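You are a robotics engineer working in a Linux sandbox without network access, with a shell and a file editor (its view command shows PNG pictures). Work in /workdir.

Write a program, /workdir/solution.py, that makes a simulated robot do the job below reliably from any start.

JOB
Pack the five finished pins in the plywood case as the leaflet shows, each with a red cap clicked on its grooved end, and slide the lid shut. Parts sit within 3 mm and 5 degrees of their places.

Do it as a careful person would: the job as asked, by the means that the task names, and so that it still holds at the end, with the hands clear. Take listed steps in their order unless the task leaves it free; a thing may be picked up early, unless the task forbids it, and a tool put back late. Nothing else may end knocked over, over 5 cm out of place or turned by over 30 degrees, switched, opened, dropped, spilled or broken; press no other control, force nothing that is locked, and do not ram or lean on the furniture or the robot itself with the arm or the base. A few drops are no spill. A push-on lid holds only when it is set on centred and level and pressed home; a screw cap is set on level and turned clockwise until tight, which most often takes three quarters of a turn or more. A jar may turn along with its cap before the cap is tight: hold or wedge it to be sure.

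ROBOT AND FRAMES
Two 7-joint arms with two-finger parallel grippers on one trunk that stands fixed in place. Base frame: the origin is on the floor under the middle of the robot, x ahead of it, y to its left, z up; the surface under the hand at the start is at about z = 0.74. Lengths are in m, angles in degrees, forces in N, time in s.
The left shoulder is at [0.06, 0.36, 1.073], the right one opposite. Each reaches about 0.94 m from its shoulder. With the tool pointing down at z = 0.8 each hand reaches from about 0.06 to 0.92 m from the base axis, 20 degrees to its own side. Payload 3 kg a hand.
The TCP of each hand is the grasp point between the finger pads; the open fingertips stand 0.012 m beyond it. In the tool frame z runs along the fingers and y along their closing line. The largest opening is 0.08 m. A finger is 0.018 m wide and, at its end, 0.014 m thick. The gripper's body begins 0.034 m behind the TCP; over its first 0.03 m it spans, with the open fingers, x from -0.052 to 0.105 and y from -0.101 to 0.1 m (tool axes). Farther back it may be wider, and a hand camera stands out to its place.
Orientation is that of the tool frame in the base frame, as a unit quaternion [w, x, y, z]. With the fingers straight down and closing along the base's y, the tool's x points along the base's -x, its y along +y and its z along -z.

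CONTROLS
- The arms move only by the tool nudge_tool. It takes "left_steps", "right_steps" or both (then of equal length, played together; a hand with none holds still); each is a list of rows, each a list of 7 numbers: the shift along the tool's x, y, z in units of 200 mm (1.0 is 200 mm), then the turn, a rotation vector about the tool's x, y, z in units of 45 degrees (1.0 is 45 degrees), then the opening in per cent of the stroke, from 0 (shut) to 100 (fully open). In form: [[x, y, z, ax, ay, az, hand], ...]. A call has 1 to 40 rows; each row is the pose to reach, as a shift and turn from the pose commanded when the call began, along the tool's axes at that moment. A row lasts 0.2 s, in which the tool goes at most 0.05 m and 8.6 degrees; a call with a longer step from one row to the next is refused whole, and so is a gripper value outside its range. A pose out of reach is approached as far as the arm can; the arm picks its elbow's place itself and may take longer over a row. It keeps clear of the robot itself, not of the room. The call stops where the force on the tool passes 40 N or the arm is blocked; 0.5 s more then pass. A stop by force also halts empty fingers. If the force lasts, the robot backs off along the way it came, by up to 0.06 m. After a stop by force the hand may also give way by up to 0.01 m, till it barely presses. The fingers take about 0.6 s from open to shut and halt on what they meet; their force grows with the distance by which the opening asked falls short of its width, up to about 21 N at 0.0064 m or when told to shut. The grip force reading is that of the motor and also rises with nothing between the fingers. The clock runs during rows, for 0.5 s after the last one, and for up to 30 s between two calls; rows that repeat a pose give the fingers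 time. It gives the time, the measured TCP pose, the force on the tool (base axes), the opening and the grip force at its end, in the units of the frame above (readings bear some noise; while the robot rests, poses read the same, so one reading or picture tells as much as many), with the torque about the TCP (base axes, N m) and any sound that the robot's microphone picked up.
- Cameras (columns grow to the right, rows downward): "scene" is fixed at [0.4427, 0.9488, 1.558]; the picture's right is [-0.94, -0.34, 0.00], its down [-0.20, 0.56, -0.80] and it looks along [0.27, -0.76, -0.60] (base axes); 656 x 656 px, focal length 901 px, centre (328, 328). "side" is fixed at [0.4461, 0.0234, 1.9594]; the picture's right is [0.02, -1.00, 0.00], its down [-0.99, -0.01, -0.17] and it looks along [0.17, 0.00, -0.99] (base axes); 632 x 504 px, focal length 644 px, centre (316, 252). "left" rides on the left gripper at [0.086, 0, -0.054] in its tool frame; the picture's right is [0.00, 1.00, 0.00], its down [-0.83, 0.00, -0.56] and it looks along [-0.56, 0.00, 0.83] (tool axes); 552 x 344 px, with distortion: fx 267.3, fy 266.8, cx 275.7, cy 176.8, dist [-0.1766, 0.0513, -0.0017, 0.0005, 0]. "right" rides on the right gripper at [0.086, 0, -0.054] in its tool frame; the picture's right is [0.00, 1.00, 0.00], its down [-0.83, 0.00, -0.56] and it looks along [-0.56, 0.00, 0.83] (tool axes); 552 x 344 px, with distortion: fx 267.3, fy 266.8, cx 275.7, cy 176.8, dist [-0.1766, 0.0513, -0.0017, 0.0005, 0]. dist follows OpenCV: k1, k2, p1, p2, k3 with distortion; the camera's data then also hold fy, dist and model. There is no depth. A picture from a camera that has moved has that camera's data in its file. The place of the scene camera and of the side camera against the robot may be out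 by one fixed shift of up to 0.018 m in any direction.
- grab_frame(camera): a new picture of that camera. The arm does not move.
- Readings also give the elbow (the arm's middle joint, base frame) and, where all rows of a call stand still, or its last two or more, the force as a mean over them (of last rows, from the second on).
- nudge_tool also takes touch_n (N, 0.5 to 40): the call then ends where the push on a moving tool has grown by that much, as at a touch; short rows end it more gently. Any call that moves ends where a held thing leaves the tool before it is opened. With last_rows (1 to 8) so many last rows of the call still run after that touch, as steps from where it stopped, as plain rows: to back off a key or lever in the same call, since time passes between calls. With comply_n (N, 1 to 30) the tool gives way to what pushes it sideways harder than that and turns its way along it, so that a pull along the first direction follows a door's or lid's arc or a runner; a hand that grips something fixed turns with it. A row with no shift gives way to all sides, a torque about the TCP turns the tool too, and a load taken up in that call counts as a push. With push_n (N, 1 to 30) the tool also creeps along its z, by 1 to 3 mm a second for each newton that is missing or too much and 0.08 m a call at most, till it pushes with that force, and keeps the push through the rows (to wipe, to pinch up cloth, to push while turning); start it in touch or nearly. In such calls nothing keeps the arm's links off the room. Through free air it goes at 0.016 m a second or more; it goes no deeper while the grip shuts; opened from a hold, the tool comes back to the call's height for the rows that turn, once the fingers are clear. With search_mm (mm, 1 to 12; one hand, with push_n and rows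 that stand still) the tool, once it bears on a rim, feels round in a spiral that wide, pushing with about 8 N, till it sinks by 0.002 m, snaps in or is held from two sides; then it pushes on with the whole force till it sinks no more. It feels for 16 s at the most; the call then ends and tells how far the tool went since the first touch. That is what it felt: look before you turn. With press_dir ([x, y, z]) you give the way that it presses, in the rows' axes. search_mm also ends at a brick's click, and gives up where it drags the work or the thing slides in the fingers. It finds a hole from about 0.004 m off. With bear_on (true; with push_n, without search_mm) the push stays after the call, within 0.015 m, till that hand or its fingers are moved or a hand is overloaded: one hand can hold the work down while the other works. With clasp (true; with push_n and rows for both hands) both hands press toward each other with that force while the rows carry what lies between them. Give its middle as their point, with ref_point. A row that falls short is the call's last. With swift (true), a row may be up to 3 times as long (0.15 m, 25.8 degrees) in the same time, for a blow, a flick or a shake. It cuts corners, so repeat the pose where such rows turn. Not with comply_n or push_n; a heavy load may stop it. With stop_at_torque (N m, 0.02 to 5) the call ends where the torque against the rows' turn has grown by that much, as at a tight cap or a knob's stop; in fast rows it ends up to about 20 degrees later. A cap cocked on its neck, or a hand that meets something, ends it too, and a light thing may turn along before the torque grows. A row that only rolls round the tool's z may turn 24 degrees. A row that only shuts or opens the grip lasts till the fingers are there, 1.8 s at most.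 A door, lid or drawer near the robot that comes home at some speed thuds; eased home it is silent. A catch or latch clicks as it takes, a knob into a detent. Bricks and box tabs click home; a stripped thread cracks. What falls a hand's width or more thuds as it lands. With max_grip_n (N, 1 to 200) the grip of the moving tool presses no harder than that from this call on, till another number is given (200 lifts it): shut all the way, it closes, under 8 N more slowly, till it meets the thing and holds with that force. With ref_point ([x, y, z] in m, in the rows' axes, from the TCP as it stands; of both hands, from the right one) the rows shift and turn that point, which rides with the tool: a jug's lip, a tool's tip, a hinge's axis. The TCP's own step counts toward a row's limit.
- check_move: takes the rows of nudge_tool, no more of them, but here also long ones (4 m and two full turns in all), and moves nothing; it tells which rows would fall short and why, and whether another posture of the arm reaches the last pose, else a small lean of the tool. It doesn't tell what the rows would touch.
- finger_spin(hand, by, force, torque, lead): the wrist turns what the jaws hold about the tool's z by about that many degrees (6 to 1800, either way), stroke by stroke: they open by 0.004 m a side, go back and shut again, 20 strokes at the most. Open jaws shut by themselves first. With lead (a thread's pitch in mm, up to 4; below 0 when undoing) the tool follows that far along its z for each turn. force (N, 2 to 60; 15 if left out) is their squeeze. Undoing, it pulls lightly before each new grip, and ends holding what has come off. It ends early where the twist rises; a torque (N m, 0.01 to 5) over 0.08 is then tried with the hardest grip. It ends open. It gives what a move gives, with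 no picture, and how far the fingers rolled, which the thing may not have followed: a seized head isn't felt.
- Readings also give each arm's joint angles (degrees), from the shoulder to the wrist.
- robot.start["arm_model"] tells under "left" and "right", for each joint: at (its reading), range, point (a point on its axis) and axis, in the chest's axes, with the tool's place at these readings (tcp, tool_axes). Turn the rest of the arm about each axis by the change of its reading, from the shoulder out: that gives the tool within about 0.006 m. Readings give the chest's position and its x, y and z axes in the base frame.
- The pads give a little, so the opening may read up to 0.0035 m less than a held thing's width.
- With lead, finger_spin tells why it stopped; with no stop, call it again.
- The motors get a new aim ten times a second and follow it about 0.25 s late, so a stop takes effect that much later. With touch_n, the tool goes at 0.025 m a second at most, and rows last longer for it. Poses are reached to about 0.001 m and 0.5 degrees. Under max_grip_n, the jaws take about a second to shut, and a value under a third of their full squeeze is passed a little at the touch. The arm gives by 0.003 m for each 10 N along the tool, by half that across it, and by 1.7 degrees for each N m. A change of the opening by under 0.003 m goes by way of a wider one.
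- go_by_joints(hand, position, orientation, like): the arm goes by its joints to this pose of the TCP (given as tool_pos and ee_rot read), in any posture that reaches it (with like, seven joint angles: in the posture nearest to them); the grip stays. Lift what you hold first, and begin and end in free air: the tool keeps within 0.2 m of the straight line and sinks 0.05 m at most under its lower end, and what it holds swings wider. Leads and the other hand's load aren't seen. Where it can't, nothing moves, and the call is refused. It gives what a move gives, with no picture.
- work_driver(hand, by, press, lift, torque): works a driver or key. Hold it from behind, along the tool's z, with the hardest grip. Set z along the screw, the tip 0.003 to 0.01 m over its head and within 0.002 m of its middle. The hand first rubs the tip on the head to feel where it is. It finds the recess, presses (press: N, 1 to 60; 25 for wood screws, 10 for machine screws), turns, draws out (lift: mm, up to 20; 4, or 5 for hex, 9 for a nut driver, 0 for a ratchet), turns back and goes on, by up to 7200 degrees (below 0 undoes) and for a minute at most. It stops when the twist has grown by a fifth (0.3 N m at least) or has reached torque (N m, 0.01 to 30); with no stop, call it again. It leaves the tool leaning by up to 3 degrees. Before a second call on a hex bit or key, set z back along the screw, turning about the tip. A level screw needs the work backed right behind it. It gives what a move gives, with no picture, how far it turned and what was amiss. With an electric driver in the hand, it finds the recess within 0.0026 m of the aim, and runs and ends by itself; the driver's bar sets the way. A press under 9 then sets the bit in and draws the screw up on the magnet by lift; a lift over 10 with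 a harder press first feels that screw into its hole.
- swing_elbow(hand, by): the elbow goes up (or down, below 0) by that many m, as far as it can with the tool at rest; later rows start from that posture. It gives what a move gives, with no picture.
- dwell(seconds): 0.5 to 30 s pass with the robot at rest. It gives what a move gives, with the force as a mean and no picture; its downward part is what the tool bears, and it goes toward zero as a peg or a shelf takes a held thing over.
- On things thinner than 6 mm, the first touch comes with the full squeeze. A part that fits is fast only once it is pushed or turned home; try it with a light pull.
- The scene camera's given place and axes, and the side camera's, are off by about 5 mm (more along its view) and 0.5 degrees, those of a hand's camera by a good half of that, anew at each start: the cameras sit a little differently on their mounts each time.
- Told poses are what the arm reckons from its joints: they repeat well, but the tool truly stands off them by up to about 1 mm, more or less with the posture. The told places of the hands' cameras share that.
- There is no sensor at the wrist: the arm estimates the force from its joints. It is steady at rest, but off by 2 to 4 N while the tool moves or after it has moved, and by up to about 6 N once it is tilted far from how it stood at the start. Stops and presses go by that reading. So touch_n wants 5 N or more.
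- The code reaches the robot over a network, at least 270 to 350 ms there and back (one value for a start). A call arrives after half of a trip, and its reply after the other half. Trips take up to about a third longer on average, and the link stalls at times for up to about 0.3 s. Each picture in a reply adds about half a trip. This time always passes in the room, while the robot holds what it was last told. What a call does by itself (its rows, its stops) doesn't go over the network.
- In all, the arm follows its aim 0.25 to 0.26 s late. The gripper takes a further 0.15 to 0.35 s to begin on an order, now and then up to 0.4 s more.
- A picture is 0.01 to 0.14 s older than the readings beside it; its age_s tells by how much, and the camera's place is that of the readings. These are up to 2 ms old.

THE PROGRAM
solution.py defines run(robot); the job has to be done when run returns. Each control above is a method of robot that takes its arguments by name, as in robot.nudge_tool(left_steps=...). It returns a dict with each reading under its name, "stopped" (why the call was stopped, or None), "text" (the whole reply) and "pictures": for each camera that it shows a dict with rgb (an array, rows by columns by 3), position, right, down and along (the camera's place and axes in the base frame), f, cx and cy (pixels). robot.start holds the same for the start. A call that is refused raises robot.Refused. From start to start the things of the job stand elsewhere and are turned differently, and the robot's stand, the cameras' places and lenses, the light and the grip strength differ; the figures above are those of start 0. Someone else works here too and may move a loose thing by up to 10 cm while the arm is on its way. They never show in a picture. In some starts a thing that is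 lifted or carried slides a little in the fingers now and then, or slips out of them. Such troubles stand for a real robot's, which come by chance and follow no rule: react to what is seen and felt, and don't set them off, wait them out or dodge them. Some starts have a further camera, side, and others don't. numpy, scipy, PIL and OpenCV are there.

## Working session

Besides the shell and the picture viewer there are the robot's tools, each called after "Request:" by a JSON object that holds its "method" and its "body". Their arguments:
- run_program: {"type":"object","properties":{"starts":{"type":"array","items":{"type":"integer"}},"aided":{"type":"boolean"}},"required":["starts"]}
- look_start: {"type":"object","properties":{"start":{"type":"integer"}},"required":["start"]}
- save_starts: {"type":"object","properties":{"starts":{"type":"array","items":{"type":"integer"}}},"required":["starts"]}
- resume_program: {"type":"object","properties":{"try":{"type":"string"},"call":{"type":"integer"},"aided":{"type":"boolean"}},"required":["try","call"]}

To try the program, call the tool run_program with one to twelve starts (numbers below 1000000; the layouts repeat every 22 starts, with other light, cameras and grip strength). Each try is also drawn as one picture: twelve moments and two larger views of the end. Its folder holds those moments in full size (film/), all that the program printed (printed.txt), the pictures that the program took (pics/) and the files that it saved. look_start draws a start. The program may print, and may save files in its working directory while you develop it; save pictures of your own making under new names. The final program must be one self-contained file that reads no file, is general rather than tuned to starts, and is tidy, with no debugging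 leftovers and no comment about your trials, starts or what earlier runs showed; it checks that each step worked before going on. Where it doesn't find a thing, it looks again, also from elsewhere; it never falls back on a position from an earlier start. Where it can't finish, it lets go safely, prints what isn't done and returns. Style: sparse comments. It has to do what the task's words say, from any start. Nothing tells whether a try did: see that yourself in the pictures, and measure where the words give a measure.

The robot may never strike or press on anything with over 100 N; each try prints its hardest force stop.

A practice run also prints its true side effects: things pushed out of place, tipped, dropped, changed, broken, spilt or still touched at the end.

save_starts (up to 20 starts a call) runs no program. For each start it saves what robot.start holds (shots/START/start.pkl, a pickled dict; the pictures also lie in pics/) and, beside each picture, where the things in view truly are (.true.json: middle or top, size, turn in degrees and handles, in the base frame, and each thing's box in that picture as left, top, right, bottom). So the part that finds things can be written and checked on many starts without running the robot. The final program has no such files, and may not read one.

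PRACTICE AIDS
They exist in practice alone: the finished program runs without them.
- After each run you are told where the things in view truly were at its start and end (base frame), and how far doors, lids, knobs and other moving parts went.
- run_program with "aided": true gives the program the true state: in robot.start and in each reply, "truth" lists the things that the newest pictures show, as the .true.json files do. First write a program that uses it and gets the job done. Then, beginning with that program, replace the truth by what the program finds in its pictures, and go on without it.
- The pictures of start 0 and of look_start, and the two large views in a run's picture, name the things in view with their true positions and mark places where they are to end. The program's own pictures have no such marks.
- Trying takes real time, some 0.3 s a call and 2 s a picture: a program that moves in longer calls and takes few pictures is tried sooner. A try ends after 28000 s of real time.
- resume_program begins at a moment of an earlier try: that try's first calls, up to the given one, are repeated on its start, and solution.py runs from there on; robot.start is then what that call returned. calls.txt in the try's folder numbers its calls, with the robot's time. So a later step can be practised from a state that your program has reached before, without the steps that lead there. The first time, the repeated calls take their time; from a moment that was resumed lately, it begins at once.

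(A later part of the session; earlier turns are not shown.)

```bash
cd /workdir && cat src/c_vision.py src/d_search.py
```

```text
# ---------------------------------------------------------------- vision

@dataclass(eq=False)
class Thing:
    kind: str
    pose: np.ndarray
    score: float = 0.0

    def cloud(self):
        return apply(self.pose, SHAPES[self.kind].cloud)


class Shot:
    """A hand camera's picture, with the place it was taken from."""

    def __init__(self, picture, tool, opening, mount):
        self.lens, self.tool = picture, tool
        self.fingers = [tool @ turn(z=side) @ shift(y=opening / 2) for side in (0, 180)]
        self.told = self.told_pose(picture)
        self.pose = self.told @ mount
        rgb = np.asarray(picture['rgb'], np.float32)
        self.linear = cv2.GaussianBlur((rgb / 255) ** 2.2, (0, 0), 0.5)
        self.log = np.log(cv2.GaussianBlur(rgb, (0, 0), 0.8) + 12)
        du, dv = (cv2.Sobel(self.log, cv2.CV_32F, k, 1 - k, scale=1 / 8) for k in (1, 0))
        self.tensor = np.stack([(du * du).sum(2), (du * dv).sum(2), (dv * dv).sum(2)], -1)

    @staticmethod
    def told_pose(picture):
        pose = shift(*1000 * np.array(picture['position']))
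        axes = np.array([picture['right'], picture['down'], picture['along']]).T
        pose[:3, :3] = Rotation.from_matrix(axes).as_matrix()
        return pose

    def pixels(self, local):
        lens = self.lens
        k1, k2, p1, p2, k3 = lens.get('dist', (0,) * 5)
        depth = np.maximum(local[..., 2], 1.0)
        x, y = np.clip(local[..., 0] / depth, -3, 3), np.clip(local[..., 1] / depth, -3, 3)
        r = x * x + y * y
        gain = 1 + r * (k1 + r * (k2 + r * k3))
        u = x * gain + 2 * p1 * x * y + p2 * (r + 2 * x * x)
        v = y * gain + 2 * p2 * x * y + p1 * (r + 2 * y * y)
        return np.stack([lens['f'] * u + lens['cx'], lens.get('fy', lens['f']) * v + lens['cy']], -1)

    def project(self, points):
        return self.pixels(apply(inv(self.pose), points))

    def sees(self, points, others=()):
        """Which points are in the picture and not behind the fingers or the other things."""
        pixel = self.project(points)
        seen = np.all((pixel > 3) & (pixel < np.array(self.log.shape[1::-1]) - 4), axis=-1)
        for shape, pose in [(FINGER, f) for f in self.fingers] + [(SHAPES[t.kind], t.pose) for t in others]:
            seen &= ~shape.hides(apply(inv(pose), points), apply(inv(pose), self.pose[:3, 3]))
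        return seen

    def outline(self, shape, pose, others):
        """Visible edge points: place on the shape, pixel, normal, edge number, pixels per camera mm."""
        points, directions, edge = shape.outline(apply(inv(pose), self.pose[:3, 3]))
        seen = self.sees(apply(pose, points), others)
        to_camera = inv(self.pose) @ pose
        local = apply(to_camera, points[seen])
        pixel = self.pixels(local)
        slope = np.stack([(self.pixels(local + 0.01 * e) - pixel) / 0.01 for e in np.eye(3)], -1)
        tangent = unit(np.einsum('nij,nj->ni', slope, directions[seen] @ to_camera[:3, :3].T))
        return points[seen], pixel, tangent[:, ::-1] * [-1, 1], edge[seen], slope

    def crispness(self, pixel, normal, plain):
        """From 0 to 1: how plainly an edge with that normal passes through each pixel."""
        uu, uv, vv = np.moveaxis(sample(self.tensor, pixel), -1, 0)
        across = uu * normal[:, 0] ** 2 + 2 * uv * normal[:, 0] * normal[:, 1] + vv * normal[:, 1] ** 2
        lead = np.sqrt(across.clip(0)) - np.sqrt((uu + vv - across).clip(0))
        return np.tanh(lead.clip(0) / plain)

    def nearest_edges(self, pixel, normal, reach):
        """How far along each normal the picture has an edge, and how much to trust it."""
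        steps = np.arange(-reach - 1, reach + 1.01, 0.5)
        line = pixel[:, None] + steps[:, None] * normal[:, None]
        side = 1.2 * normal[:, None, ::-1] * [-1, 1]
        values = sum(sample(self.linear, line + k * side, cv2.INTER_CUBIC) for k in (-1, 0, 1)) / 3
        change = np.linalg.norm(values[:, 2:] - values[:, :-2], axis=2)
        contrast = change / (np.linalg.norm(values[:, 1:-1], axis=2) + 0.02)
        peak = (change[:, 1:-1] >= change[:, :-2]) & (change[:, 1:-1] > change[:, 2:])
        merit = peak * np.tanh(contrast[:, 1:-1] / 0.3) * np.exp(-(steps[2:-2] / reach) ** 2)
        rows, best = np.arange(len(pixel)), merit.argmax(1) + 1
        a, b, c = (change[rows, best + k] for k in (-1, 0, 1))
        offset = steps[best + 1] + 0.25 * ((a - c) / np.minimum(a - 2 * b + c, -1e-9)).clip(-1, 1)
        return offset, (merit.max(1) > 0) * ((contrast[rows, best] - 0.03) / 0.15).clip(0, 1)


def sample(image, pixel, mode=cv2.INTER_LINEAR, outside=0.0):
    pixel = np.asarray(pixel, np.float32)
    if not pixel.size:
        return np.zeros(pixel.shape[:-1] + image.shape[2:], np.float32)
    sheet = pixel if pixel.ndim == 3 else pixel[None]
    return cv2.remap(image, sheet, None, mode, borderValue=outside).reshape(pixel.shape[:-1] + image.shape[2:])


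def motion(points, slope, to_camera):
    """Pixels per mm and per degree of the shape's six motions, for each point."""
    linear = slope @ to_camera[:3, :3]
    return np.concatenate([linear, np.radians(np.cross(points[:, None], linear))], 2)


def support(shot, shape, pose, others=()):
    _, pixel, normal, _, _ = shot.outline(shape, pose, others)
    return float(shot.crispness(pixel, normal, shape.plain).mean()) if len(pixel) >= 12 else 0.0


def align(shot, shape, pose, spans, about, others):
    """The best pose on a lattice that spans so far along each of the shape's motions."""
    points, pixel, normal, _, slope = shot.outline(shape, pose, others)
    if len(points) < 12:
        return pose
    pick = np.linspace(0, len(points) - 1, min(len(points), 160)).astype(int)
    rate = motion(apply(inv(about), points[pick]), slope[pick], inv(shot.pose) @ pose @ about)
    speed = np.percentile(np.linalg.norm(rate, axis=1), 85, axis=0)
    halves = np.array(spans) * speed / 1.5
    while np.prod(2 * np.ceil(halves) + 1) > 9000:
        halves *= 0.9
    steps = grid(*[np.linspace(-s, s, 2 * int(n) + 1) for s, n in zip(spans, np.ceil(halves))]).reshape(-1, 6)
    moves = (steps @ rate.reshape(-1, 6).T).reshape(len(steps), -1, 2)
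    merit = shot.crispness(pixel[pick] + moves, normal[pick], shape.plain).mean(1)
    merit -= 0.02 * ((steps / (np.array(spans) + 1e-9)) ** 2).sum(1)
    return moved(pose, steps[merit.argmax()], about)


def edge_equations(shot, shape, pose, reach, about, others):
    """Rates for the shape's and the camera's motions, the offsets to explain, and their weights."""
    points, pixel, normal, edge, slope = shot.outline(shape, pose, others)
    offset, trust = shot.nearest_edges(pixel, normal, reach)
    if reach < 3.5:
        gap = pixel[:, None] - pixel
        crowded = (np.abs(gap).max(2) < 3) & (edge[:, None] != edge) & (np.abs(normal @ normal.T) > 0.8)
        trust = trust * np.where(crowded.any(1), 0.1, 1)
    to_camera = inv(shot.pose) @ pose
    own = motion(apply(inv(about), points), slope, to_camera @ about)
    camera = -motion(apply(to_camera, points), slope, np.eye(4))
    return np.einsum('ni,nij->nj', normal, np.concatenate([own, camera], 2)), offset, trust


def robust_step(rates, offset, trust, give, strayed, scale):
    step, stiffness = np.zeros(len(give)), 1 / (np.array(give) + 1e-4) ** 2
    for _ in range(8):
        weight = 0.5 * trust / (1 + ((offset - rates @ step) / scale) ** 2) ** 2
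        step = np.linalg.solve(rates.T @ (rates * weight[:, None]) + np.diag(stiffness),
                               rates.T @ (weight * offset) - stiffness * strayed)
        scale = max(0.8 * scale, 0.4)
    return step


def fit(shot, kind, guess, give, spans=None, about=ORIGIN, others=()):
    """Lay a part's edges on the picture's. give: how far each motion, in the frame about, may be off the guess."""
    shape = SHAPES[kind]
    pose = guess if spans is None else align(shot, shape, guess, spans, about, others)
    for reach in (4, 3, 2, 2):
        rates, offset, trust = edge_equations(shot, shape, pose, reach, about, others)
        strayed = untwist(inv(guess @ about) @ pose @ about)
        pose = moved(pose, robust_step(rates[:, :6], offset, trust, give, strayed, reach / 2), about)
    return Thing(kind, pose, support(shot, shape, pose, others))


def fit_held(shot, kind, grip):
    """A held part, which may have slid along the pads and swung about the closing line."""
    about, tries = inv(grip) @ shift(z=4), []
    starts = {'capped pin': (range(-24, 25, 6), [0], (0, -8, 8)), 'cap': ([0], (0, 4, 8), [0])}
    give = (1.5, 0.6, 1.5, 1, 1, 0.5) if kind == 'cap' else (3, 0.6, 1.5, 1, 4, 0.5)
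    for x, z, swing in product(*starts.get(kind, ((-12, -6, 0, 6, 12), (0, 5), (0, -8, 8)))):
        guess = moved(shot.tool @ grip, (x, 0, z, 0, swing, 0), about)
        seen = fit(shot, kind, guess, give, (give[0], 0.6, 2.5, 0, give[4], 0), about)
        slid_by, _, sunk, _, swung, _ = untwist(inv(shot.tool @ grip @ about) @ seen.pose @ about)
        tries.append((seen.score - abs(slid_by) / 600 - abs(sunk) / 150 - abs(swung) / 400, seen))
    return max(tries, key=lambda pair: pair[0])[1]


def calibrate(shots, pose, others=()):
    """The camera's error on its mount, from several pictures of the case at rest."""
    shape, count, mount, level = SHAPES['case'], len(shots), np.eye(4), pose
    poses = [fit(s, 'case', pose, (20, 20, 10, 0.5, 0.5, 10), (12, 12, 9, 0, 0, 0), others=others).pose for s in shots]
    give = np.r_[50, 50, 0.3, 0, 0, 20, 3, 3, 6, 0.4, 0.4, 0.4, np.tile([0.25, 0.25, 0.25, 0.03, 0.03, 0.03], count)]
    for reach in (4, 3, 3, 2, 2):
        blocks = []
        for k, shot in enumerate(shots):
            rates, offset, trust = edge_equations(shot, shape, poses[k], reach, ORIGIN, others)
            offset = offset + rates[:, :6] @ untwist(inv(pose) @ poses[k])
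            blocks.append((np.c_[rates, np.kron(np.eye(count)[k], rates[:, :6])], offset, trust))
        rates, offset, trust = (np.concatenate(part) for part in zip(*blocks))
        start = np.r_[np.zeros(12), np.concatenate([untwist(inv(pose) @ p) for p in poses])]
        strayed = np.r_[untwist(inv(level) @ pose), untwist(mount), np.zeros(6 * count)]
        step = start + robust_step(rates, offset - rates @ start, trust, give, strayed + start, reach / 2)
        pose, mount = pose @ twist(step[:6]), mount @ twist(step[6:12])
        poses = [pose @ twist(own) for own in step[12:].reshape(count, 6)]
        for shot in shots:
            shot.pose = shot.told @ mount
    scatter = max(apart(pose, p) for p in poses)
    return mount, Thing('case', pose, min(support(s, shape, pose, others) for s in shots)), scatter


def table_colour(shot):
    points = grid(np.arange(550, 980, 10), np.arange(-450, 450, 10), [TABLE]).reshape(-1, 3)
    colours = sample(shot.log, shot.project(points[shot.sees(points)]))
    redness = colours[:, 0] - colours[:, 1]
    return np.median(colours[redness <= np.percentile(redness, 60)], axis=0)


def ramp(values, low, high):
    return ((values - low) / (high - low)).clip(0, 1)


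def tinted(shot, table, tint):
    """From 0 to 1: how far each pixel has that tint against the table's colour; 0.5 behind the fingers."""
    r, g, b = np.moveaxis(shot.log - table, -1, 0)
    red = ramp(r - g, 0.55, 0.75)
    image = {'red': red, 'wood': ramp(r - b, 0.25, 0.42) * (1 - red),
             'black': ramp(b - g + (r - g) / 2, 0.07, 0.17) * ramp(-g, -0.35, -0.1) * (1 - red)}[tint]
    image = np.ascontiguousarray(image, np.float32)
    for finger in shot.fingers:
        cv2.fillConvexPoly(image, cv2.convexHull(shot.project(apply(finger, FINGER_CORNERS)).astype(np.int32)), 0.5)
    return image


def rectangles(shot, image, size, middle, radius, yaws):
    """Poses at which a box of that size on the table would show as a patch of the image, best first."""
    n = int((radius + np.hypot(size[0], size[1]) / 2 + 12) / 2)
    axis = 2.0 * np.arange(-n, n + 1)
    levels = [sample(image, shot.project(grid(middle[0] + axis, middle[1] + axis, [TABLE + z])[:, :, 0]), outside=0.5)
              for z in (0, size[2])]
    found = []
    for yaw in yaws:
        c, s = np.cos(np.radians(yaw)), np.sin(np.radians(yaw))
        warp = np.array([[c, s, n * (1 - c - s)], [-s, c, n * (1 - c + s)]])
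        turned = [cv2.warpAffine(level, warp, level.shape, flags=cv2.WARP_INVERSE_MAP | 1) for level in levels]
        sides = []
        for k in (0, 1):
            window = (3, 2 * int(0.22 * size[1 - k]) + 1)[::2 * k - 1]
            strip = np.minimum(*[cv2.blur(level, window) for level in turned])
            inner, outer = round(size[k] / 4 - 2), round(size[k] / 4 + 2.5)
            sides += [np.roll(strip, way * inner, k) - np.roll(strip, way * outer, k) for way in (-1, 1)]
        merit = 0.7 * np.mean(sides, 0) + 0.3 * np.min(sides, 0)
        for i, j in np.argwhere((merit > 0.27) & (merit >= cv2.dilate(merit, np.ones((7, 7))))):
            x, y = c * axis[i] - s * axis[j], s * axis[i] + c * axis[j]
            if np.hypot(x, y) < radius:
                found.append((merit[i, j], middle[0] + x, middle[1] + y, yaw))
    poses = []
    for _, x, y, yaw in sorted(found, reverse=True):
        if not any(covers(pose, size, (x, y, TABLE), 6) for pose in poses):
            poses.append(on_table(x, y, yaw))
    return poses


def covers(pose, size, points, margin):
    """Whether any of the points lies over a footprint grown by the margin."""
    return bool((np.abs(apply(inv(pose), points)[..., :2]) < np.array(size[:2]) / 2 + margin).all(-1).any())


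Search = namedtuple('Search', 'tint size yaws least')
SEARCHES = {
    'case': Search('wood', (176, 190, 50), range(-56, 57, 4), 0.6),
    'lid': Search('wood', (167, 179, 4), range(-60, 61, 4), 0.65),
    'block': Search('wood', (70, 230, 32), range(-60, 61, 4), 0.6),
    'beech comb': Search('wood', (12, 169, 15), range(-90, 90, 3), 0.55),
    'black comb': Search('black', (12, 169, 17), range(-90, 90, 3), 0.58),
    'cap': Search('red', (15, 15, 18), (0,), 0.75),
}
ON_TABLE = (6, 6, 0, 0, 0, 4)


def find(shot, table, kind, middle, radius, others=()):
    """The things of a kind that stand on the table within the radius, best first."""
    search, found = SEARCHES[kind], []
    spans = (3, 3, 0, 0, 0, 0) if kind == 'cap' else (4, 5, 0, 0, 0, 2)
    give = ON_TABLE if kind != 'cap' else (6, 6, 0, 0, 0, 0)
    for guess in rectangles(shot, tinted(shot, table, search.tint), search.size, middle, radius, search.yaws)[:9]:
        place = guess[:3, 3]
        if not (500 < place[0] < 1000) or any(covers(t.pose, SHAPES[t.kind].size, place, 3) for t in [*others, *found]):
            continue
        if shot.sees(apply(guess, SHAPES[kind].cloud), others).mean() < 0.6:
            continue
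        thing = fit(shot, kind, guess, give, spans, others=others)
        if thing.score > search.least:
            found.append(thing)
    return sorted(found, key=lambda thing: -thing.score)
```

```bash
cd /workdir && cat src/e_arm.py src/f_bench.py
```

```text
# ---------------------------------------------------------------- the arms

class Setback(Exception):
    """A step went wrong in a way that another attempt may mend."""


@dataclass
class Load:
    """What a hand holds: its pose in the tool's frame and its width between the fingers."""
    kind: str
    grip: np.ndarray
    width: float


HAND_BOXES = [((-24, -102, -50), (24, 102, -34)), ((-35, -104, -130), (35, 104, -50)), ((-53, -25, -130), (0, 25, -55)),
              ((0, -22, -130), (106, 22, -34)), ((-60, -60, -270), (60, 60, -130))]
FINGER_STEPS = [(15, -6, 12), (19, -12, -6), (23, -18, -12), (27, -34, -18)]
WRIST_BACK, WRIST_ASIDE, EASY_STRETCH, FULL_STRETCH = 207.0, 88.0, 692.0, 711.0


def clearance(tool, opening, points):
    """The least distance from the hand to the points."""
    points = points[np.linalg.norm(points - apply(tool, (0, 0, -90)), axis=1) < 180]
    if not len(points):
        return np.inf
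    boxes = HAND_BOXES + [((-9.5, low, z0), (9.5, low + thick, z1)) for thick, z0, z1 in FINGER_STEPS
                          for low in (opening / 2, -opening / 2 - thick)]
    low, high = np.moveaxis(np.array(boxes)[:, :, None], 1, 0)
    local = apply(inv(tool), points)
    beyond = np.maximum(low - local, local - high)
    return float((np.linalg.norm(beyond.clip(0), axis=2) + beyond.max(2).clip(None, 0)).min())


class Arm:
    def __init__(self, robot, side):
        self.robot, self.side, self.sign = robot, side, 1 if side == 'left' else -1
        self.model, self.chest = robot.start['arm_model'][side], shift(*1000 * np.array(robot.start['chest position']))
        self.chest[:3, :3] = np.array(robot.start['chest axes']).T
        self.shoulder = apply(self.chest, 1000 * np.array(self.model['point'][0]))
        self.mount, self.table, self.load, self.jaws = np.eye(4), None, None, 80.0
        self.read(robot.start)
        self.camera = inv(self.tool) @ Shot.told_pose(robot.start['pictures'].get(side) or self.picture())

    def read(self, reply):
        w, x, y, z = reply[self.side + '_ee_rot']
        self.tool = shift(*1000 * np.array(reply[self.side + '_tool_pos']))
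        self.tool[:3, :3] = Rotation.from_quat([x, y, z, w]).as_matrix()
        self.opening, self.joints = 1000 * reply[self.side + '_width'], np.array(reply[self.side + '_joint angles'])
        self.stopped, self.heard = reply.get('stopped'), str(reply.get('heard') or '')
        if self.load and self.opening < self.load.width - 3.5:
            kind, self.load = self.load.kind, None
            raise Setback(f'the {kind} left the fingers')

    def holding(self, pose):
        """The tool's pose that puts the load at a pose."""
        return pose @ inv(self.load.grip)

    def picture(self):
        return self.robot.grab_frame(camera=self.side)['pictures'][self.side]

    def look(self):
        picture = self.picture()
        self.tool = Shot.told_pose(picture) @ inv(self.camera)
        shot = Shot(picture, self.tool, self.opening, self.mount)
        if self.table is None:
            self.table = table_colour(shot)
        return shot

    def stretch(self, tool):
        """How far the wrist has to be from the shoulder for a pose."""
        x, y, z = apply(inv(tool), self.shoulder)
        return float(np.hypot(np.hypot(x, y) - WRIST_ASIDE, z + WRIST_BACK))

    def inward(self, tool):
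        """How far a slanted tool points to the inside of the way from the shoulder to the wrist."""
        x, y, _ = apply(tool, (0, 0, -WRIST_BACK)) - self.shoulder
        return float(self.sign * np.degrees(np.arctan2(y, x) - np.arctan2(tool[1, 2], tool[0, 2])))

    def wound_up(self):
        return bool(np.abs(self.joints[[0, 2]]).max() > 70)

    def play(self, steps, **options):
        rows = [[*map(float, step / [200, 200, 200, 45, 45, 45]), self.jaws / 0.8] for step in steps]
        self.read(self.robot.nudge_tool(**{self.side + '_steps': rows}, **options))

    def move(self, *poses, step=42.0, touch=None, **options):
        """Go straight through the poses. False if a touch that was felt for ended it."""
        path, last = [], self.tool
        for pose in poses:
            gap = untwist(inv(last) @ pose)
            count = int(max(np.linalg.norm(gap[:3]) / step, np.linalg.norm(gap[3:]) / 7.5)) + 1
            path += [blend(last, pose, (k + 1) / count) for k in range(count)]
            last = pose
        if touch:
            options['touch_n'] = touch
        else:
            path += [last] * 2
        while path:
            steps = [untwist(inv(self.tool) @ pose) for pose in path[:40]]
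            count = next((k for k, s in enumerate(steps) if np.linalg.norm(s[3:]) > 160), len(steps))
            self.play(steps[:count], **options)
            if self.stopped and touch:
                return False
            miss = untwist(inv(self.tool) @ path[count - 1])
            if self.stopped or np.linalg.norm(miss[:3]) > 7 or np.linalg.norm(miss[3:]) > 4:
                raise Setback(f'the {self.side} arm did not get there ({self.stopped})')
            path = path[count:]
        return True

    def settle(self, goal, within=0.3):
        for _ in range(4):
            miss = untwist(inv(self.tool) @ goal)
            if np.linalg.norm(miss[:2]) < within and abs(miss[2]) < 3 * within and np.abs(miss[3:]).max() < within:
                return
            self.move(goal, step=15)

    def set_jaws(self, opening):
        self.jaws = float(opening)
        if opening:
            self.load = None
        self.play([np.zeros(6)])

    def close_on(self, load):
        self.set_jaws(0)
        if abs(self.opening - load.width + 0.5) > 2:
            raise Setback(f'the fingers did not close on the {load.kind}')
        self.load = load

    def let_go(self, wider, back=40.0):
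        self.set_jaws(self.opening + wider)
        self.move(self.tool @ shift(z=-15), self.within_reach(self.tool @ shift(z=-back)), step=20)

    def within_reach(self, pose):
        inward = unit(np.r_[(self.shoulder - pose[:3, 3])[:2], 0])
        return shift(*1.3 * inward * max(0.0, self.stretch(pose) - FULL_STRETCH + 8)) @ pose

    def rise(self, level):
        if self.tool[2, 3] < level - 1:
            self.move(self.within_reach(raised(self.tool, level - self.tool[2, 3])))

    def yaw_and_lean(self, tool):
        """A pose as a yaw within the wrist's range and a lean from pointing down."""
        up = -tool[:3, 2]
        lean = unit(np.cross([0, 0, 1], up)) * np.degrees(np.arccos(up[2].clip(-1, 1)))
        middle = -60 * self.sign
        return (heading(turn(*-lean) @ tool @ DOWN) - middle + 180) % 360 - 180 + middle, lean

    def travel(self, goal, level):
        """Up to the level, across with the wrist turning the way it can, and down to the goal."""
        start, end = (pose[:3, 3].clip([-np.inf, -np.inf, level], None) for pose in (self.tool, goal))
        (yaw0, lean0), (yaw1, lean1) = self.yaw_and_lean(self.tool), self.yaw_and_lean(goal)
        parts = np.linspace(0, 1, int(abs(yaw1 - yaw0) / 60) + 2)
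        across = [at(start + t * (end - start), turn(*lean0 + t * (lean1 - lean0)) @ turn(z=yaw0 + t * (yaw1 - yaw0)) @ DOWN)
                  for t in parts]
        self.move(*map(self.within_reach, across[int(self.tool[2, 3] >= level):]), goal)

    def forward(self, joints):
        pose = shift(*1000 * np.array(self.model['tcp']))
        pose[:3, :3] = np.array(self.model['tool_axes']).T
        for point, axis, change in list(zip(self.model['point'], self.model['axis'], joints - self.model['at']))[::-1]:
            hinge = shift(*1000 * np.array(point))
            pose = hinge @ turn(*change * unit(np.array(axis))) @ inv(hinge) @ pose
        return self.chest @ pose

    def swing(self, goal, posture, hops=2):
        """Change the arm's posture by its joints, in hops along the straight way to the goal."""
        start, first = self.tool[:3, 3], self.joints
        for part in np.arange(1, hops + 1) / hops:
            like = first + part * (np.array(posture) - first)
            pose = goal if part == 1 else at(start + part * (goal[:3, 3] - start), self.forward(like))
            x, y, z, w = Rotation.from_matrix(pose[:3, :3]).as_quat()
            try:
                self.read(self.robot.go_by_joints(hand=self.side, position=(pose[:3, 3] / 1000).tolist(),
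                                                  orientation=[w, x, y, z], like=like.tolist()))
            except self.robot.Refused as refusal:
                if hops > 4:
                    raise Setback(f'the {self.side} arm cannot change its posture ({refusal})') from None
                return self.swing(goal, posture, hops + 1)
            if self.stopped:
                raise Setback(f'the {self.side} arm did not get there ({self.stopped})')


# ---------------------------------------------------------------- what is where

KIT = {'case': 1, 'block': 1, 'lid': 1, 'beech comb': 2, 'black comb': 2, 'cap': 5}


class Bench:
    """The things on the table, the pins left in the block and the parts packed in the case."""

    def __init__(self):
        self.standing, self.packed, self.stock = [], [], dict(KIT)
        self.holes, self.capped = list(HOLE_PITCH * np.arange(2, -3, -1)), False

    def all(self, kind):
        return [thing for thing in self.standing if thing.kind == kind]

    def one(self, kind):
        return self.all(kind)[0]

    def pins(self):
        return [Thing('capped pin' if self.capped and k == 0 else 'pin', block.pose @ shift(0, y, PIN_FOOT))
                for block in self.all('block') for k, y in enumerate(self.holes)]

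    def around(self, thing=None):
        contents = [Thing(part.kind, case.pose @ part.pose) for case in self.all('case') for part in self.packed]
        return [other for other in self.standing if other is not thing] + self.pins() + contents

    def cloud(self, thing=None):
        return np.concatenate([np.zeros((0, 3))] + [other.cloud() for other in self.around(thing)])

    def lacks(self, kinds):
        return [kind for kind in kinds if len(self.all(kind)) < self.stock[kind]]

    def forget(self, kinds):
        self.standing = [thing for thing in self.standing if thing.kind not in kinds]

    def collect(self, shot, table, kinds):
        for kind in self.lacks(kinds):
            found = find(shot, table, kind, (740, shot.pose[1, 3] / 2), 380, self.around())
            self.standing += found[:self.stock[kind] - len(self.all(kind))]

    def confirm(self, arm, thing, slack=4.0, shot=None):
        """Correct a thing's place by a picture; a Setback if it is not there or thereabouts."""
        shot, others, kind = shot or arm.look(), self.around(thing), thing.kind
        turns, guesses = kind != 'cap', [thing.pose @ shift(y=y) for y in ((0, -10, 10, -20, 20) if 'comb' in kind else [0])]
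        seen = [fit(shot, kind, guess, (6, 6, 0, 0, 0, 4 * turns), (slack, slack, 0, 0, 0, turns * slack / 2), others=others)
                for guess in guesses]
        if max(found.score for found in seen) < SEARCHES[kind].least + 0.15:
            seen += find(shot, arm.table, kind, thing.pose[:2, 3], 120, [t for t in self.standing if t is not thing])[:1]
        best = max(seen, key=lambda found: found.score)
        if best.score < SEARCHES[kind].least:
            raise Setback(f'the {kind} is not where it was')
        thing.pose = best.pose

    def level(self, start, end):
        """A height at which a hand clears everything between two poses."""
        points = self.cloud()
        way = np.linspace(start[:2, 3], end[:2, 3], 12)
        near = np.linalg.norm(points[:, None, :2] - way, axis=2).min(1) < 150
        return points[near, 2].max(initial=TABLE) + 60
```

```bash
cd /workdir && cat src/g_plans.py src/h_job.py
```

```text
# ---------------------------------------------------------------- plans

Grasp = namedtuple('Grasp', 'merit tool opening load')
WIDTHS = {'case': 8.75, 'lid': 16.0, 'beech comb': 12.0, 'black comb': 12.0, 'cap': 17.0, 'capped pin': 12.0}
SEATS = {'beech comb': FLOOR, 'black comb': 27.0}
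NOTCHES = PITCH * np.array([2, -2, 1, -1, 0])
LID_SEAT = shift(INNER_X - 83.5, 0, LEDGE)
HOOK_DEPTH, HOOK_GAP = 6.5, 2.5
PIN_GRIP = shift(z=7) @ turn(y=90) @ shift(z=-82)


def across(arm, x, y, z):
    """The tool pointing down, closing along x, with its camera on the arm's own side."""
    return shift(x, y, z) @ turn(z=-90 * arm.sign) @ DOWN


def comb_hold(arm, kind, offset=PITCH / 2):
    return across(arm, 0, offset * arm.sign, SHAPES[kind].size[2] + 2)


def holds(arm, kind):
    """Ways to hold a thing: cost, the tool's pose on it before and after closing, opening."""
    if kind == 'cap':
        for yaw, lean, opening in product(range(-180, 61, 15), (0, 12, -12), (38, 27)):
            tool = shift(z=17) @ turn(z=yaw) @ turn(y=lean) @ DOWN
            yield abs(yaw + 15) / 60 + abs(lean) / 3 + 2 * (opening < 30), tool, tool, opening
    elif kind == 'case':
        yield 0, across(arm, -83.6, 0, 48), across(arm, -83.6, 0, 48), 32
    elif kind == 'lid':
        yield 0, across(arm, HANDLE_X, 0, 20), across(arm, HANDLE_X, 0, 20), 40
    else:
        for offset, lean, opening in product((PITCH / 2, 1.5 * PITCH), (0, 4, 8), (32, 21)):
            tool = comb_hold(arm, kind, offset)
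            leaning = shift(z=13) @ turn(y=-lean) @ shift(z=-13) @ tool
            yield offset / 6 + lean / 3 + 2 * (opening < 30), leaning, tool, opening


def best_grasp(arm, thing, obstacles):
    """The roomiest grasp in reach, or None."""
    grasps = []
    for cost, open_pose, shut_pose, opening in holds(arm, thing.kind):
        tool = thing.pose @ open_pose
        if arm.stretch(tool) <= EASY_STRETCH + 6:
            room = clearance(tool, opening, obstacles)
            if room > 1:
                load = Load(thing.kind, inv(shut_pose), WIDTHS[thing.kind])
                grasps.append(Grasp(min(room, 10) - cost, tool, opening, load))
    return max(grasps, key=lambda grasp: grasp.merit, default=None)


def pin_seat(y):
    return shift(-76, y, PIN_LEVEL) @ turn(y=90) @ turn(z=180)


def pin_release(y):
    """Where a pin is let go. By the walls the hand leans inward, and the pin rolls down the notch."""
    outer = np.sign(y) * (abs(y) > 1.5 * PITCH)
    return shift(0, -3.5 * outer, 2 + 2 * abs(outer)) @ pin_seat(y) @ turn(z=18 * outer)


def work_tools(left, right):
    """The poses, in the case's frame, that ask most of each arm."""
    return ([(left, pin_release(y) @ inv(PIN_GRIP)) for y in NOTCHES[:4]]
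            + [(arm, shift(SLOT_X, 0, SEATS[kind]) @ comb_hold(arm, kind))
               for arm, kind in ((left, 'black comb'), (right, 'beech comb'))])


def workable(bench, tools, pose, slack=0.0):
    if abs(heading(pose)) > 25 + slack or any(arm.stretch(pose @ tool) > EASY_STRETCH - 4 + slack for arm, tool in tools):
        return False
    pins = np.concatenate([np.zeros((0, 3))] + [pin.cloud() for pin in bench.pins()])
    return all(clearance(pose @ tool, 16, pins) >= 14 - slack for _, tool in tools)


def in_the_way(things, start, end):
    """The things that hinder the case's slide or would be boxed in by it."""
    size, way = SHAPES['case'].size, [slid(start, end, part) for part in (0.2, 0.4, 0.6, 0.8)]
    return [thing for thing in things if any(covers(pose, size, thing.cloud(), 6) for pose in way)
            or covers(end, size, thing.cloud(), 42 if thing.kind == 'cap' else 10)]


def work_place(bench, tools):
    """Where both arms reach all of the case, and the things that have to make way."""
    case, best = bench.one('case'), (1e4, None, None)
    others = [thing for thing in bench.standing if thing is not case]
    places = [on_table(*place) for place in product(range(630, 731, 10), range(-120, 61, 10), range(-24, 25, 6))]
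    efforts = [np.abs(untwist(inv(pose) @ case.pose)) @ [0.25, 0.5, 0, 0, 0, 1.5] for pose in places]
    for effort, pose in sorted(zip(efforts, places), key=lambda pair: pair[0]):
        if effort < best[0] and workable(bench, tools, pose):
            blockers = in_the_way(others, case.pose, pose)
            cost = effort + sum({'block': 1e4, 'lid': 200}.get(thing.kind, 60) for thing in blockers)
            best = min(best, (cost, pose, blockers), key=lambda plan: plan[0])
    if best[1] is None:
        raise Setback('there is no room for the case within reach')
    return best[1:]


def free_spot(bench, arm, thing, case_goal):
    """A place for a thing, out of the case's way, from which it can be taken again."""
    case, size, others = bench.one('case'), SHAPES[thing.kind].size, bench.cloud(thing)
    obstacles = np.r_[others, Thing('case', case_goal).cloud()]
    yaws = (0,) if thing.kind == 'cap' else (0, -20, 20, -40, 40)
    spots = [on_table(x, arm.sign * y, yaw) for x in range(560, 831, 15) for y in range(60, 481, 15) for yaw in yaws]
    for margin in (30, 15):
        for spot in sorted(spots, key=lambda spot: apart(spot, thing.pose) + abs(heading(spot))):
            there = Thing(thing.kind, spot)
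            if (not covers(spot, size, obstacles, margin) and there.cloud()[:, 0].min() > 545
                    and not in_the_way([there], case.pose, case_goal)):
                hold = arm.holding(spot)
                if arm.stretch(hold) < EASY_STRETCH and clearance(hold, 38, obstacles) > 5:
                    return spot
    raise Setback(f'there is no room for the {thing.kind}')


def hook(comb, along, skew, pitch, gap=0.0):
    """Open fingers swung forward, their tips behind a comb's top edge; with a skew, only the farther one."""
    edge = shift(6 + gap, along, SHAPES[comb.kind].size[2])
    return comb.pose @ edge @ pitched(skew, pitch) @ shift(9, -40 * np.sign(skew), HOOK_DEPTH / np.cos(np.radians(pitch)) - 12)


def best_hook(arm, comb, obstacles):
    """The easiest hook. At a pitch over 42 degrees the wrist would come down on things."""
    spots = (-12, 12, -48, 48) if comb.kind == 'beech comb' else (0, -12, 12, -28, 28, -48, 48)
    ways = [*product((0, -16, 16, -28, 28), [0], (30, 36, 42)), *product(spots, (-20, 20, -28, 28, -36, 36), (36, 42))]
    plans = []
    for along, skew, pitch in ways:
        tool = hook(comb, along, skew, pitch, HOOK_GAP)
        if arm.stretch(tool) <= FULL_STRETCH and arm.inward(tool) < 27 and clearance(tool, 80, obstacles) > 0.5:
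            strain = max(0.0, arm.stretch(tool) - EASY_STRETCH) ** 2 / 8 + max(0.0, arm.inward(tool) - 10)
            plans.append((strain + abs(along) * (0.7 if skew else 0.15) + abs(skew) / 3 + pitch / 10, along, skew, pitch))
    if not plans:
        raise Setback(f'the {comb.kind} is out of reach')
    return min(plans)[1:]


def rake_goal(arm, comb, along, obstacles):
    """A near place on the robot's side of a comb where it can be grasped."""
    best = (-np.inf, None)
    for x, y, yaw in product(range(10, 161, 5), (0, -20, 20), (0, -8, 8, -16, 16)):
        cost = x / 15 + abs(y) / 20 + abs(yaw) / 10
        if max(abs(y), abs(yaw)) > x / 3 or 8 - cost < best[0]:
            continue
        there = Thing(comb.kind, shift(-x, y) @ comb.pose @ turn(z=yaw))
        grasp = best_grasp(arm, Thing(comb.kind, shift(x=4) @ there.pose), obstacles)
        if (grasp and not covers(there.pose, SHAPES[comb.kind].size, obstacles, 4) and best_grasp(arm, there, obstacles)
                and clearance(hook(there, along, 0, 30), 80, obstacles) > 3):
            best = max(best, (grasp.merit - cost, there.pose), key=lambda plan: plan[0])
    if best[1] is None:
        raise Setback(f'there is no room for the {comb.kind} within reach')
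    return best[1]


# ---------------------------------------------------------------- the job

# Hand poses for looking: x, y toward the arm's own side, height, yaw toward that side.
CASE_VIEWS = [(660, 20, 290, 0), (740, 110, 230, 75), (790, 150, 230, 145)]
TABLE_VIEWS = [(800, 330, 260, 90), (545, 240, 280, 0), (660, 20, 290, 0), (760, 260, 290, 10), (600, 330, 260, 90),
               (700, 400, 300, 50), (700, 200, 260, 150)]
SIDE_POSTURE, LAYING_POSTURE = (-35, 55, 40, 105, 135, 50, -25), (22, 60, 13, 70, -15, 51, -142)
REST_POSTURE, SWING_LEVEL = (0, -10, 0, 135, 0, 55, 0), TABLE + 290


class Job:
    def __init__(self, robot):
        self.left, self.right, self.bench = Arm(robot, 'left'), Arm(robot, 'right'), Bench()
        self.sides = {self.right: ('case', 'lid', 'beech comb'), self.left: ('block', 'black comb', 'cap')}
        self.tools, self.home = work_tools(self.left, self.right), None

    def steps(self):
        yield 'find the parts', self.find_parts
        for slot in (SLOT_X, -SLOT_X):
            yield 'put in a beech comb', lambda: self.pack_comb(self.right, 'beech comb', slot)
        for notch in NOTCHES:
            yield 'cap a pin', self.cap_pin
            yield 'put in a pin', lambda: self.pack_pin(notch)
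        for slot in (SLOT_X, -SLOT_X):
            yield 'put in a black comb', lambda: self.pack_comb(self.left, 'black comb', slot)
        yield 'slide the lid shut', self.shut_lid

    def attempt(self, step):
        for tries in range(6):
            try:
                if tries:
                    self.regroup()
                return step()
            except Setback as setback:
                print(f'Setback: {setback}.')
        raise Setback('too many setbacks')

    # ------------------------------------------------------------ moving and looking

    def park(self, arm):
        goal = on_table(500, 480 * arm.sign) @ shift(z=310) @ DOWN
        if apart(arm.tool, goal) > 10:
            arm.travel(goal, TABLE + 280)
        if arm.wound_up():
            arm.swing(goal, REST_POSTURE, 1)

    def go(self, arm, goal, level=None):
        self.park(self.left if arm is self.right else self.right)
        if arm.wound_up():
            self.park(arm)
        arm.travel(goal, level or self.bench.level(arm.tool, goal))

    def view(self, arm, x, y, height, yaw):
        if not arm.load:
            arm.jaws = 80.0
        self.go(arm, on_table(x, arm.sign * y, -arm.sign * yaw) @ shift(z=height) @ DOWN, TABLE + 225)
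        return arm.look()

    def calibrate(self, arm):
        arm.mount = np.eye(4)
        shots = [self.view(arm, *view) for view in CASE_VIEWS]
        for shot in shots:
            for seen in find(shot, arm.table, 'case', (760, 0), 300)[:1]:
                mount, case, scatter = calibrate(shots, seen.pose)
                if case.score > 0.65 and scatter < 0.6:
                    arm.mount = mount
                    self.bench.forget(['case'])
                    self.bench.standing.append(case)
                    return
        raise Setback('the case is not plain to see')

    def survey(self, arm, kinds):
        self.bench.forget(kinds)
        for view in TABLE_VIEWS:
            if self.bench.lacks(kinds):
                self.bench.collect(self.view(arm, *view), arm.table, kinds)
        for kind in self.bench.lacks(kinds):
            raise Setback(f'a {kind} is not to be seen')

    def find_parts(self):
        for arm in (self.left, self.right):
            self.calibrate(arm)
            self.survey(arm, [kind for kind in self.sides[arm] if kind != 'case'])
        self.home = self.bench.one('case').pose

    def regroup(self):
        """Draw back and see anew where everything is."""
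        for arm in (self.left, self.right):
            if not arm.load and arm.jaws == 0:
                arm.set_jaws(arm.opening + 6)
            arm.rise(TABLE + 200)
            self.upright(arm)
        if self.home is not None:
            self.bench.forget(KIT)
            for arm in (self.right, self.left):
                self.survey(arm, self.sides[arm])

    def upright(self, arm):
        if arm.tool[2, 2] > -0.5:
            arm.rise(SWING_LEVEL)
            arm.swing(at((690, 100, SWING_LEVEL), pitched(0, 0)), LAYING_POSTURE)

    def check_load(self, arm, shot):
        """Measure how the load sits between the fingers."""
        seen = fit_held(shot, arm.load.kind, arm.load.grip)
        if seen.score < 0.5:
            raise Setback(f'the {seen.kind} is not to be seen in the fingers')
        arm.load.grip = inv(arm.tool) @ seen.pose

    # ------------------------------------------------------------ taking and putting down

    def grasp(self, arm, thing):
        """Look at a thing from just above it and close the fingers on it."""
        for _ in range(3):
            grasp = best_grasp(arm, thing, self.bench.cloud(thing))
            if not grasp:
                raise Setback(f'the {thing.kind} cannot be grasped where it is')
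            before, arm.jaws = thing.pose, grasp.opening
            self.go(arm, grasp.tool @ shift(z=-50))
            self.bench.confirm(arm, thing, 6)
            if apart(before, thing.pose) < 4:
                break
        tool = thing.pose @ inv(before) @ grasp.tool
        arm.move(tool @ shift(z=-28))
        if not arm.move(tool, step=5, touch=10):
            raise Setback(f'the fingers met something by the {thing.kind}')
        arm.close_on(grasp.load)

    def take(self, arm, thing):
        self.grasp(arm, thing)
        self.bench.standing.remove(thing)
        self.bench.stock[thing.kind] -= 1
        arm.move(raised(arm.tool, 40), step=20)

    def fetch(self, arm, kind):
        if arm.load:
            return
        for _ in range(6):
            grasps = [(best_grasp(arm, thing, self.bench.cloud(thing)), thing) for thing in self.bench.all(kind)]
            if any(grasp for grasp, _ in grasps):
                return self.take(arm, max(grasps, key=lambda pair: pair[0].merit if pair[0] else -np.inf)[1])
            if 'comb' in kind:
                self.rake(arm, min(self.bench.all(kind), key=lambda comb: comb.pose[0, 3]))
        raise Setback(f'no {kind} can be grasped')

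    def put_down(self, arm, spot):
        kind = arm.load.kind
        self.go(arm, arm.holding(raised(spot, 15)))
        arm.move(arm.holding(spot), step=4, touch=8)
        arm.let_go(10)
        self.bench.standing.append(Thing(kind, spot))
        self.bench.stock[kind] += 1

    def rake(self, arm, comb):
        """Draw a comb that is out of reach nearer with the tips of the open fingers."""
        arm.jaws = 80.0
        self.go(arm, shift(-45, 0, 65) @ hook(comb, *best_hook(arm, comb, self.bench.cloud())))
        self.bench.confirm(arm, comb, 6)
        along, skew, pitch = best_hook(arm, comb, self.bench.cloud())
        start = hook(comb, along, skew, pitch, HOOK_GAP)
        arm.move(shift(-20, 0, 50) @ start, raised(start, 22))
        if not arm.move(start, step=5, touch=8):
            raise Setback(f'the fingers met something behind the {comb.kind}')
        if skew:
            arm.move(hook(comb, along, skew, pitch, -32), step=4, touch=20)
            share = 32 / (1 + (along / 45) ** 2)
            comb.pose = comb.pose @ shift(x=-share) @ turn(z=np.degrees(share * along / 45 ** 2))
        else:
            goal = rake_goal(arm, comb, along, self.bench.cloud(comb))
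            way = [hook(Thing(comb.kind, slid(comb.pose, goal, t)), along, 0, pitch + t * (30 - pitch)) for t in (0, 0.3, 0.6, 1)]
            arm.move(*way, step=5, touch=20)
            comb.pose = goal
        arm.move(shift(2, 0, 3) @ arm.tool, raised(arm.tool, 50), shift(-45, 0, 70) @ arm.tool, step=20)
        self.bench.confirm(arm, comb, 8)

    def bring_case(self):
        """Slide the case to where both arms reach all of it."""
        for _ in range(3):
            case = self.bench.one('case')
            if workable(self.bench, self.tools, case.pose, 8):
                return case
            goal, blockers = work_place(self.bench, self.tools)
            for thing in blockers:
                arm = self.left if thing.kind in self.sides[self.left] else self.right
                self.take(arm, thing)
                self.put_down(arm, free_spot(self.bench, arm, thing, goal))
            arm = self.left if self.right.load else self.right
            self.grasp(arm, case)
            self.home = case.pose if not self.bench.packed else self.home
            arm.move(raised(arm.holding(goal), 0.5), step=12)
            arm.let_go(20)
            case.pose = goal
            arm.move(goal @ across(arm, -30, 0, 130))
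            self.bench.confirm(arm, case, 12)
        raise Setback('the case does not stay within reach')

    # ------------------------------------------------------------ the leaflet's steps

    def check_packed(self, arm, kind, seat):
        """Look whether a part that was let go sits in its place."""
        case, shot, part = self.bench.one('case'), arm.look(), Thing(kind, seat)
        others = self.bench.around()
        self.bench.packed.append(part)
        self.bench.confirm(arm, case, 6, shot)
        if kind == 'capped pin':
            seen = fit(shot, kind, case.pose @ seat, (1, 2, 4, 1, 1, 0), (0, 0, 5, 0, 0, 0), shift(z=75), others)
        else:
            seen = fit(shot, kind, case.pose @ seat, (0.3, 0.7, 6, 4, 0.5, 0.2), (0, 0, 8, 6, 0, 0), others=others)

    def pack_comb(self, arm, kind, slot):
        case = self.bring_case()
        self.fetch(arm, kind)
        self.go(arm, arm.holding(case.pose @ shift(slot, 0, RIM + 25)))
        shot = arm.look()
        self.check_load(arm, shot)
        self.bench.confirm(arm, case, shot=shot)

        def by_end(gap, height, tilt=0.0):
            end = shift(slot, arm.sign * (INNER_Y - gap), height) @ turn(x=-arm.sign * tilt)
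            return arm.holding(case.pose @ end @ shift(y=-arm.sign * 84.5))

        # One end goes in first and keeps nudging its wall, so that the other clears rim and ledge.
        low = 28.0 if kind == 'black comb' else 42.0
        tilt = np.degrees(np.arcsin((RIM + 7 - low) / 169))
        overhang = 16 * np.sin(np.radians(tilt))
        levelling = [by_end(overhang * (1 - t) - 2 - t, low - t, tilt * (1 - t)) for t in np.linspace(0, 1, 4)]
        arm.move(by_end(overhang + 2.5, RIM + 6, tilt), step=15)
        arm.move(by_end(overhang + 2.5, 42, tilt), by_end(overhang + 1.5, low, tilt), *levelling,
                 by_end(-2.4, low - 2), by_end(-2.4, SEATS[kind] - 3), step=3, touch=16)
        height = apply(arm.tool @ arm.load.grip, (0, 0, 0))[2] - TABLE
        if height > SEATS[kind] + 2.5:
            raise Setback(f'the {kind} does not go down in its slot')
        arm.let_go(8, 60)
        arm.move(raised(arm.tool, 40), case.pose @ shift(slot - 20, 0, 135) @ DOWN)
        self.check_packed(arm, kind, shift(slot, 0, SEATS[kind]))

    def cap_pin(self):
        arm, bench = self.left, self.bench
        self.fetch(arm, 'cap')
        block = bench.one('block')
        facing = turn(z=heading(block.pose) - 15 - arm.yaw_and_lean(arm.holding(np.eye(4)))[0])
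        pin = bench.pins()[0]

        def over_pin(height):
            return arm.holding(at(apply(pin.pose, (0, 0, PIN_LENGTH + height)), facing))

        self.go(arm, over_pin(24))
        shot = arm.look()
        bench.confirm(arm, block, shot=shot)
        self.check_load(arm, shot)
        pin = fit(shot, 'pin', bench.pins()[0].pose, (1, 1, 0, 1.5, 1.5, 0), (0, 0, 0, 2, 2, 0), others=[block])
        arm.move(over_pin(5), step=10)
        arm.settle(over_pin(5))
        arm.move(over_pin(-18), step=5, touch=12)
        if 'snap' not in arm.heard:
            raise Setback('the cap did not click')
        arm.let_go(10)
        bench.capped = True

    def side_pose(self, pin):
        obstacles = np.concatenate([t.cloud() for t in self.bench.around() if apart(t.pose, pin.pose) > 3 or t.kind == 'block'])
        tools = [at(pin.pose[:3, 3], turn(z=azimuth + 180)) @ inv(PIN_GRIP) for azimuth in (-50, -60, -40, -70, -30)]
        return max(tools, key=lambda tool: min(4, *[clearance(tool @ shift(z=-back), 36, obstacles) for back in (0, 45)]))

    def draw_pin(self):
        """Take the capped pin out of the block from the side and turn it level."""
        arm, bench = self.left, self.bench
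        ready = self.side_pose(bench.pins()[0]) @ shift(z=-45)
        arm.jaws = 36.0
        arm.rise(SWING_LEVEL)
        arm.swing(raised(ready, SWING_LEVEL - ready[2, 3]), SIDE_POSTURE)
        arm.move(ready)
        pin = fit(arm.look(), 'capped pin', bench.pins()[0].pose, (3, 3, 0.5, 1.5, 1.5, 0), (3, 3, 0, 0, 0, 0), others=bench.all('block'))
        tool = at(ready[:3, 3] + apply(pin.pose, (0, 0, 82)) - apply(bench.pins()[0].pose, (0, 0, 82)), ready) @ shift(z=45)
        arm.move(tool @ shift(z=-25))
        if not arm.move(tool, step=5, touch=10):
            raise Setback('the fingers met something by the pin')
        arm.close_on(Load('capped pin', PIN_GRIP, WIDTHS['capped pin']))
        arm.move(raised(arm.tool, 35), step=10)
        bench.holes, bench.capped = bench.holes[1:], False
        self.upright(arm)

    def pack_pin(self, notch):
        arm = self.left
        case = self.bring_case()
        if not arm.load:
            self.draw_pin()
        self.go(arm, arm.holding(case.pose @ raised(pin_release(notch), 65)))
        shot = arm.look()
        self.check_load(arm, shot)
        self.bench.confirm(arm, case, shot=shot)
        release = arm.holding(case.pose @ pin_release(notch))
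        arm.move(raised(release, 38), step=15)
        arm.settle(raised(release, 38), 0.5)
        if not arm.move(release, step=5, touch=8):
            raise Setback('the hand met something on the way into the case')
        arm.let_go(3.7, 65)
        self.check_packed(arm, 'capped pin', pin_seat(notch))

    def shut_lid(self):
        arm, bench = self.right, self.bench
        case = self.bring_case()
        self.fetch(arm, 'lid')

        def by_nose(x, height, dip=0.0):
            return arm.holding(case.pose @ shift(x, 0, LEDGE + height) @ turn(y=dip) @ shift(x=-83.5))

        self.go(arm, by_nose(150, 60))
        shot = arm.look()
        self.check_load(arm, shot)
        lid = Thing('lid', arm.tool @ arm.load.grip)
        bench.standing.append(lid)
        bench.confirm(arm, case, shot=shot)
        bench.standing.remove(lid)
        arm.move(by_nose(-83, 40), by_nose(-83, 10, 2))
        arm.move(by_nose(-83, -1, 2), step=4)
        arm.move(by_nose(-68, -0.5, 2), by_nose(-55, 0.5), by_nose(INNER_X + 2, 0.5), step=5, touch=20)
        self.check_lid(arm)
        pushes = [slid(case.pose, self.home, part) for part in np.linspace(1, 0, 21)]
        back = next((pose for pose in pushes if arm.stretch(pose @ inv(case.pose) @ arm.tool) < EASY_STRETCH), case.pose)
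        arm.move(back @ inv(case.pose) @ arm.tool, step=8)
        case.pose = back
        arm.let_go(16, 70)
        self.check_lid(arm)

    def check_lid(self, arm):
        case, shot = self.bench.one('case'), arm.look()
        self.bench.packed.append(Thing('lid', LID_SEAT))
        self.bench.confirm(arm, case, 6, shot)
        self.bench.packed.pop()
        lid = fit(shot, 'lid', case.pose @ LID_SEAT, (6, 1, 1, 0.5, 0.5, 0.5), (8, 0, 0, 0, 0, 0), others=[case])


def run(robot):
    job = Job(robot)
    steps = job.steps()
    for name, step in steps:
        try:
            job.attempt(step)
        except Setback:
            print('Not done: ' + ', '.join([name] + [later for later, _ in steps]) + '.')
            break
    for arm in (job.left, job.right):
        job.park(arm)
```

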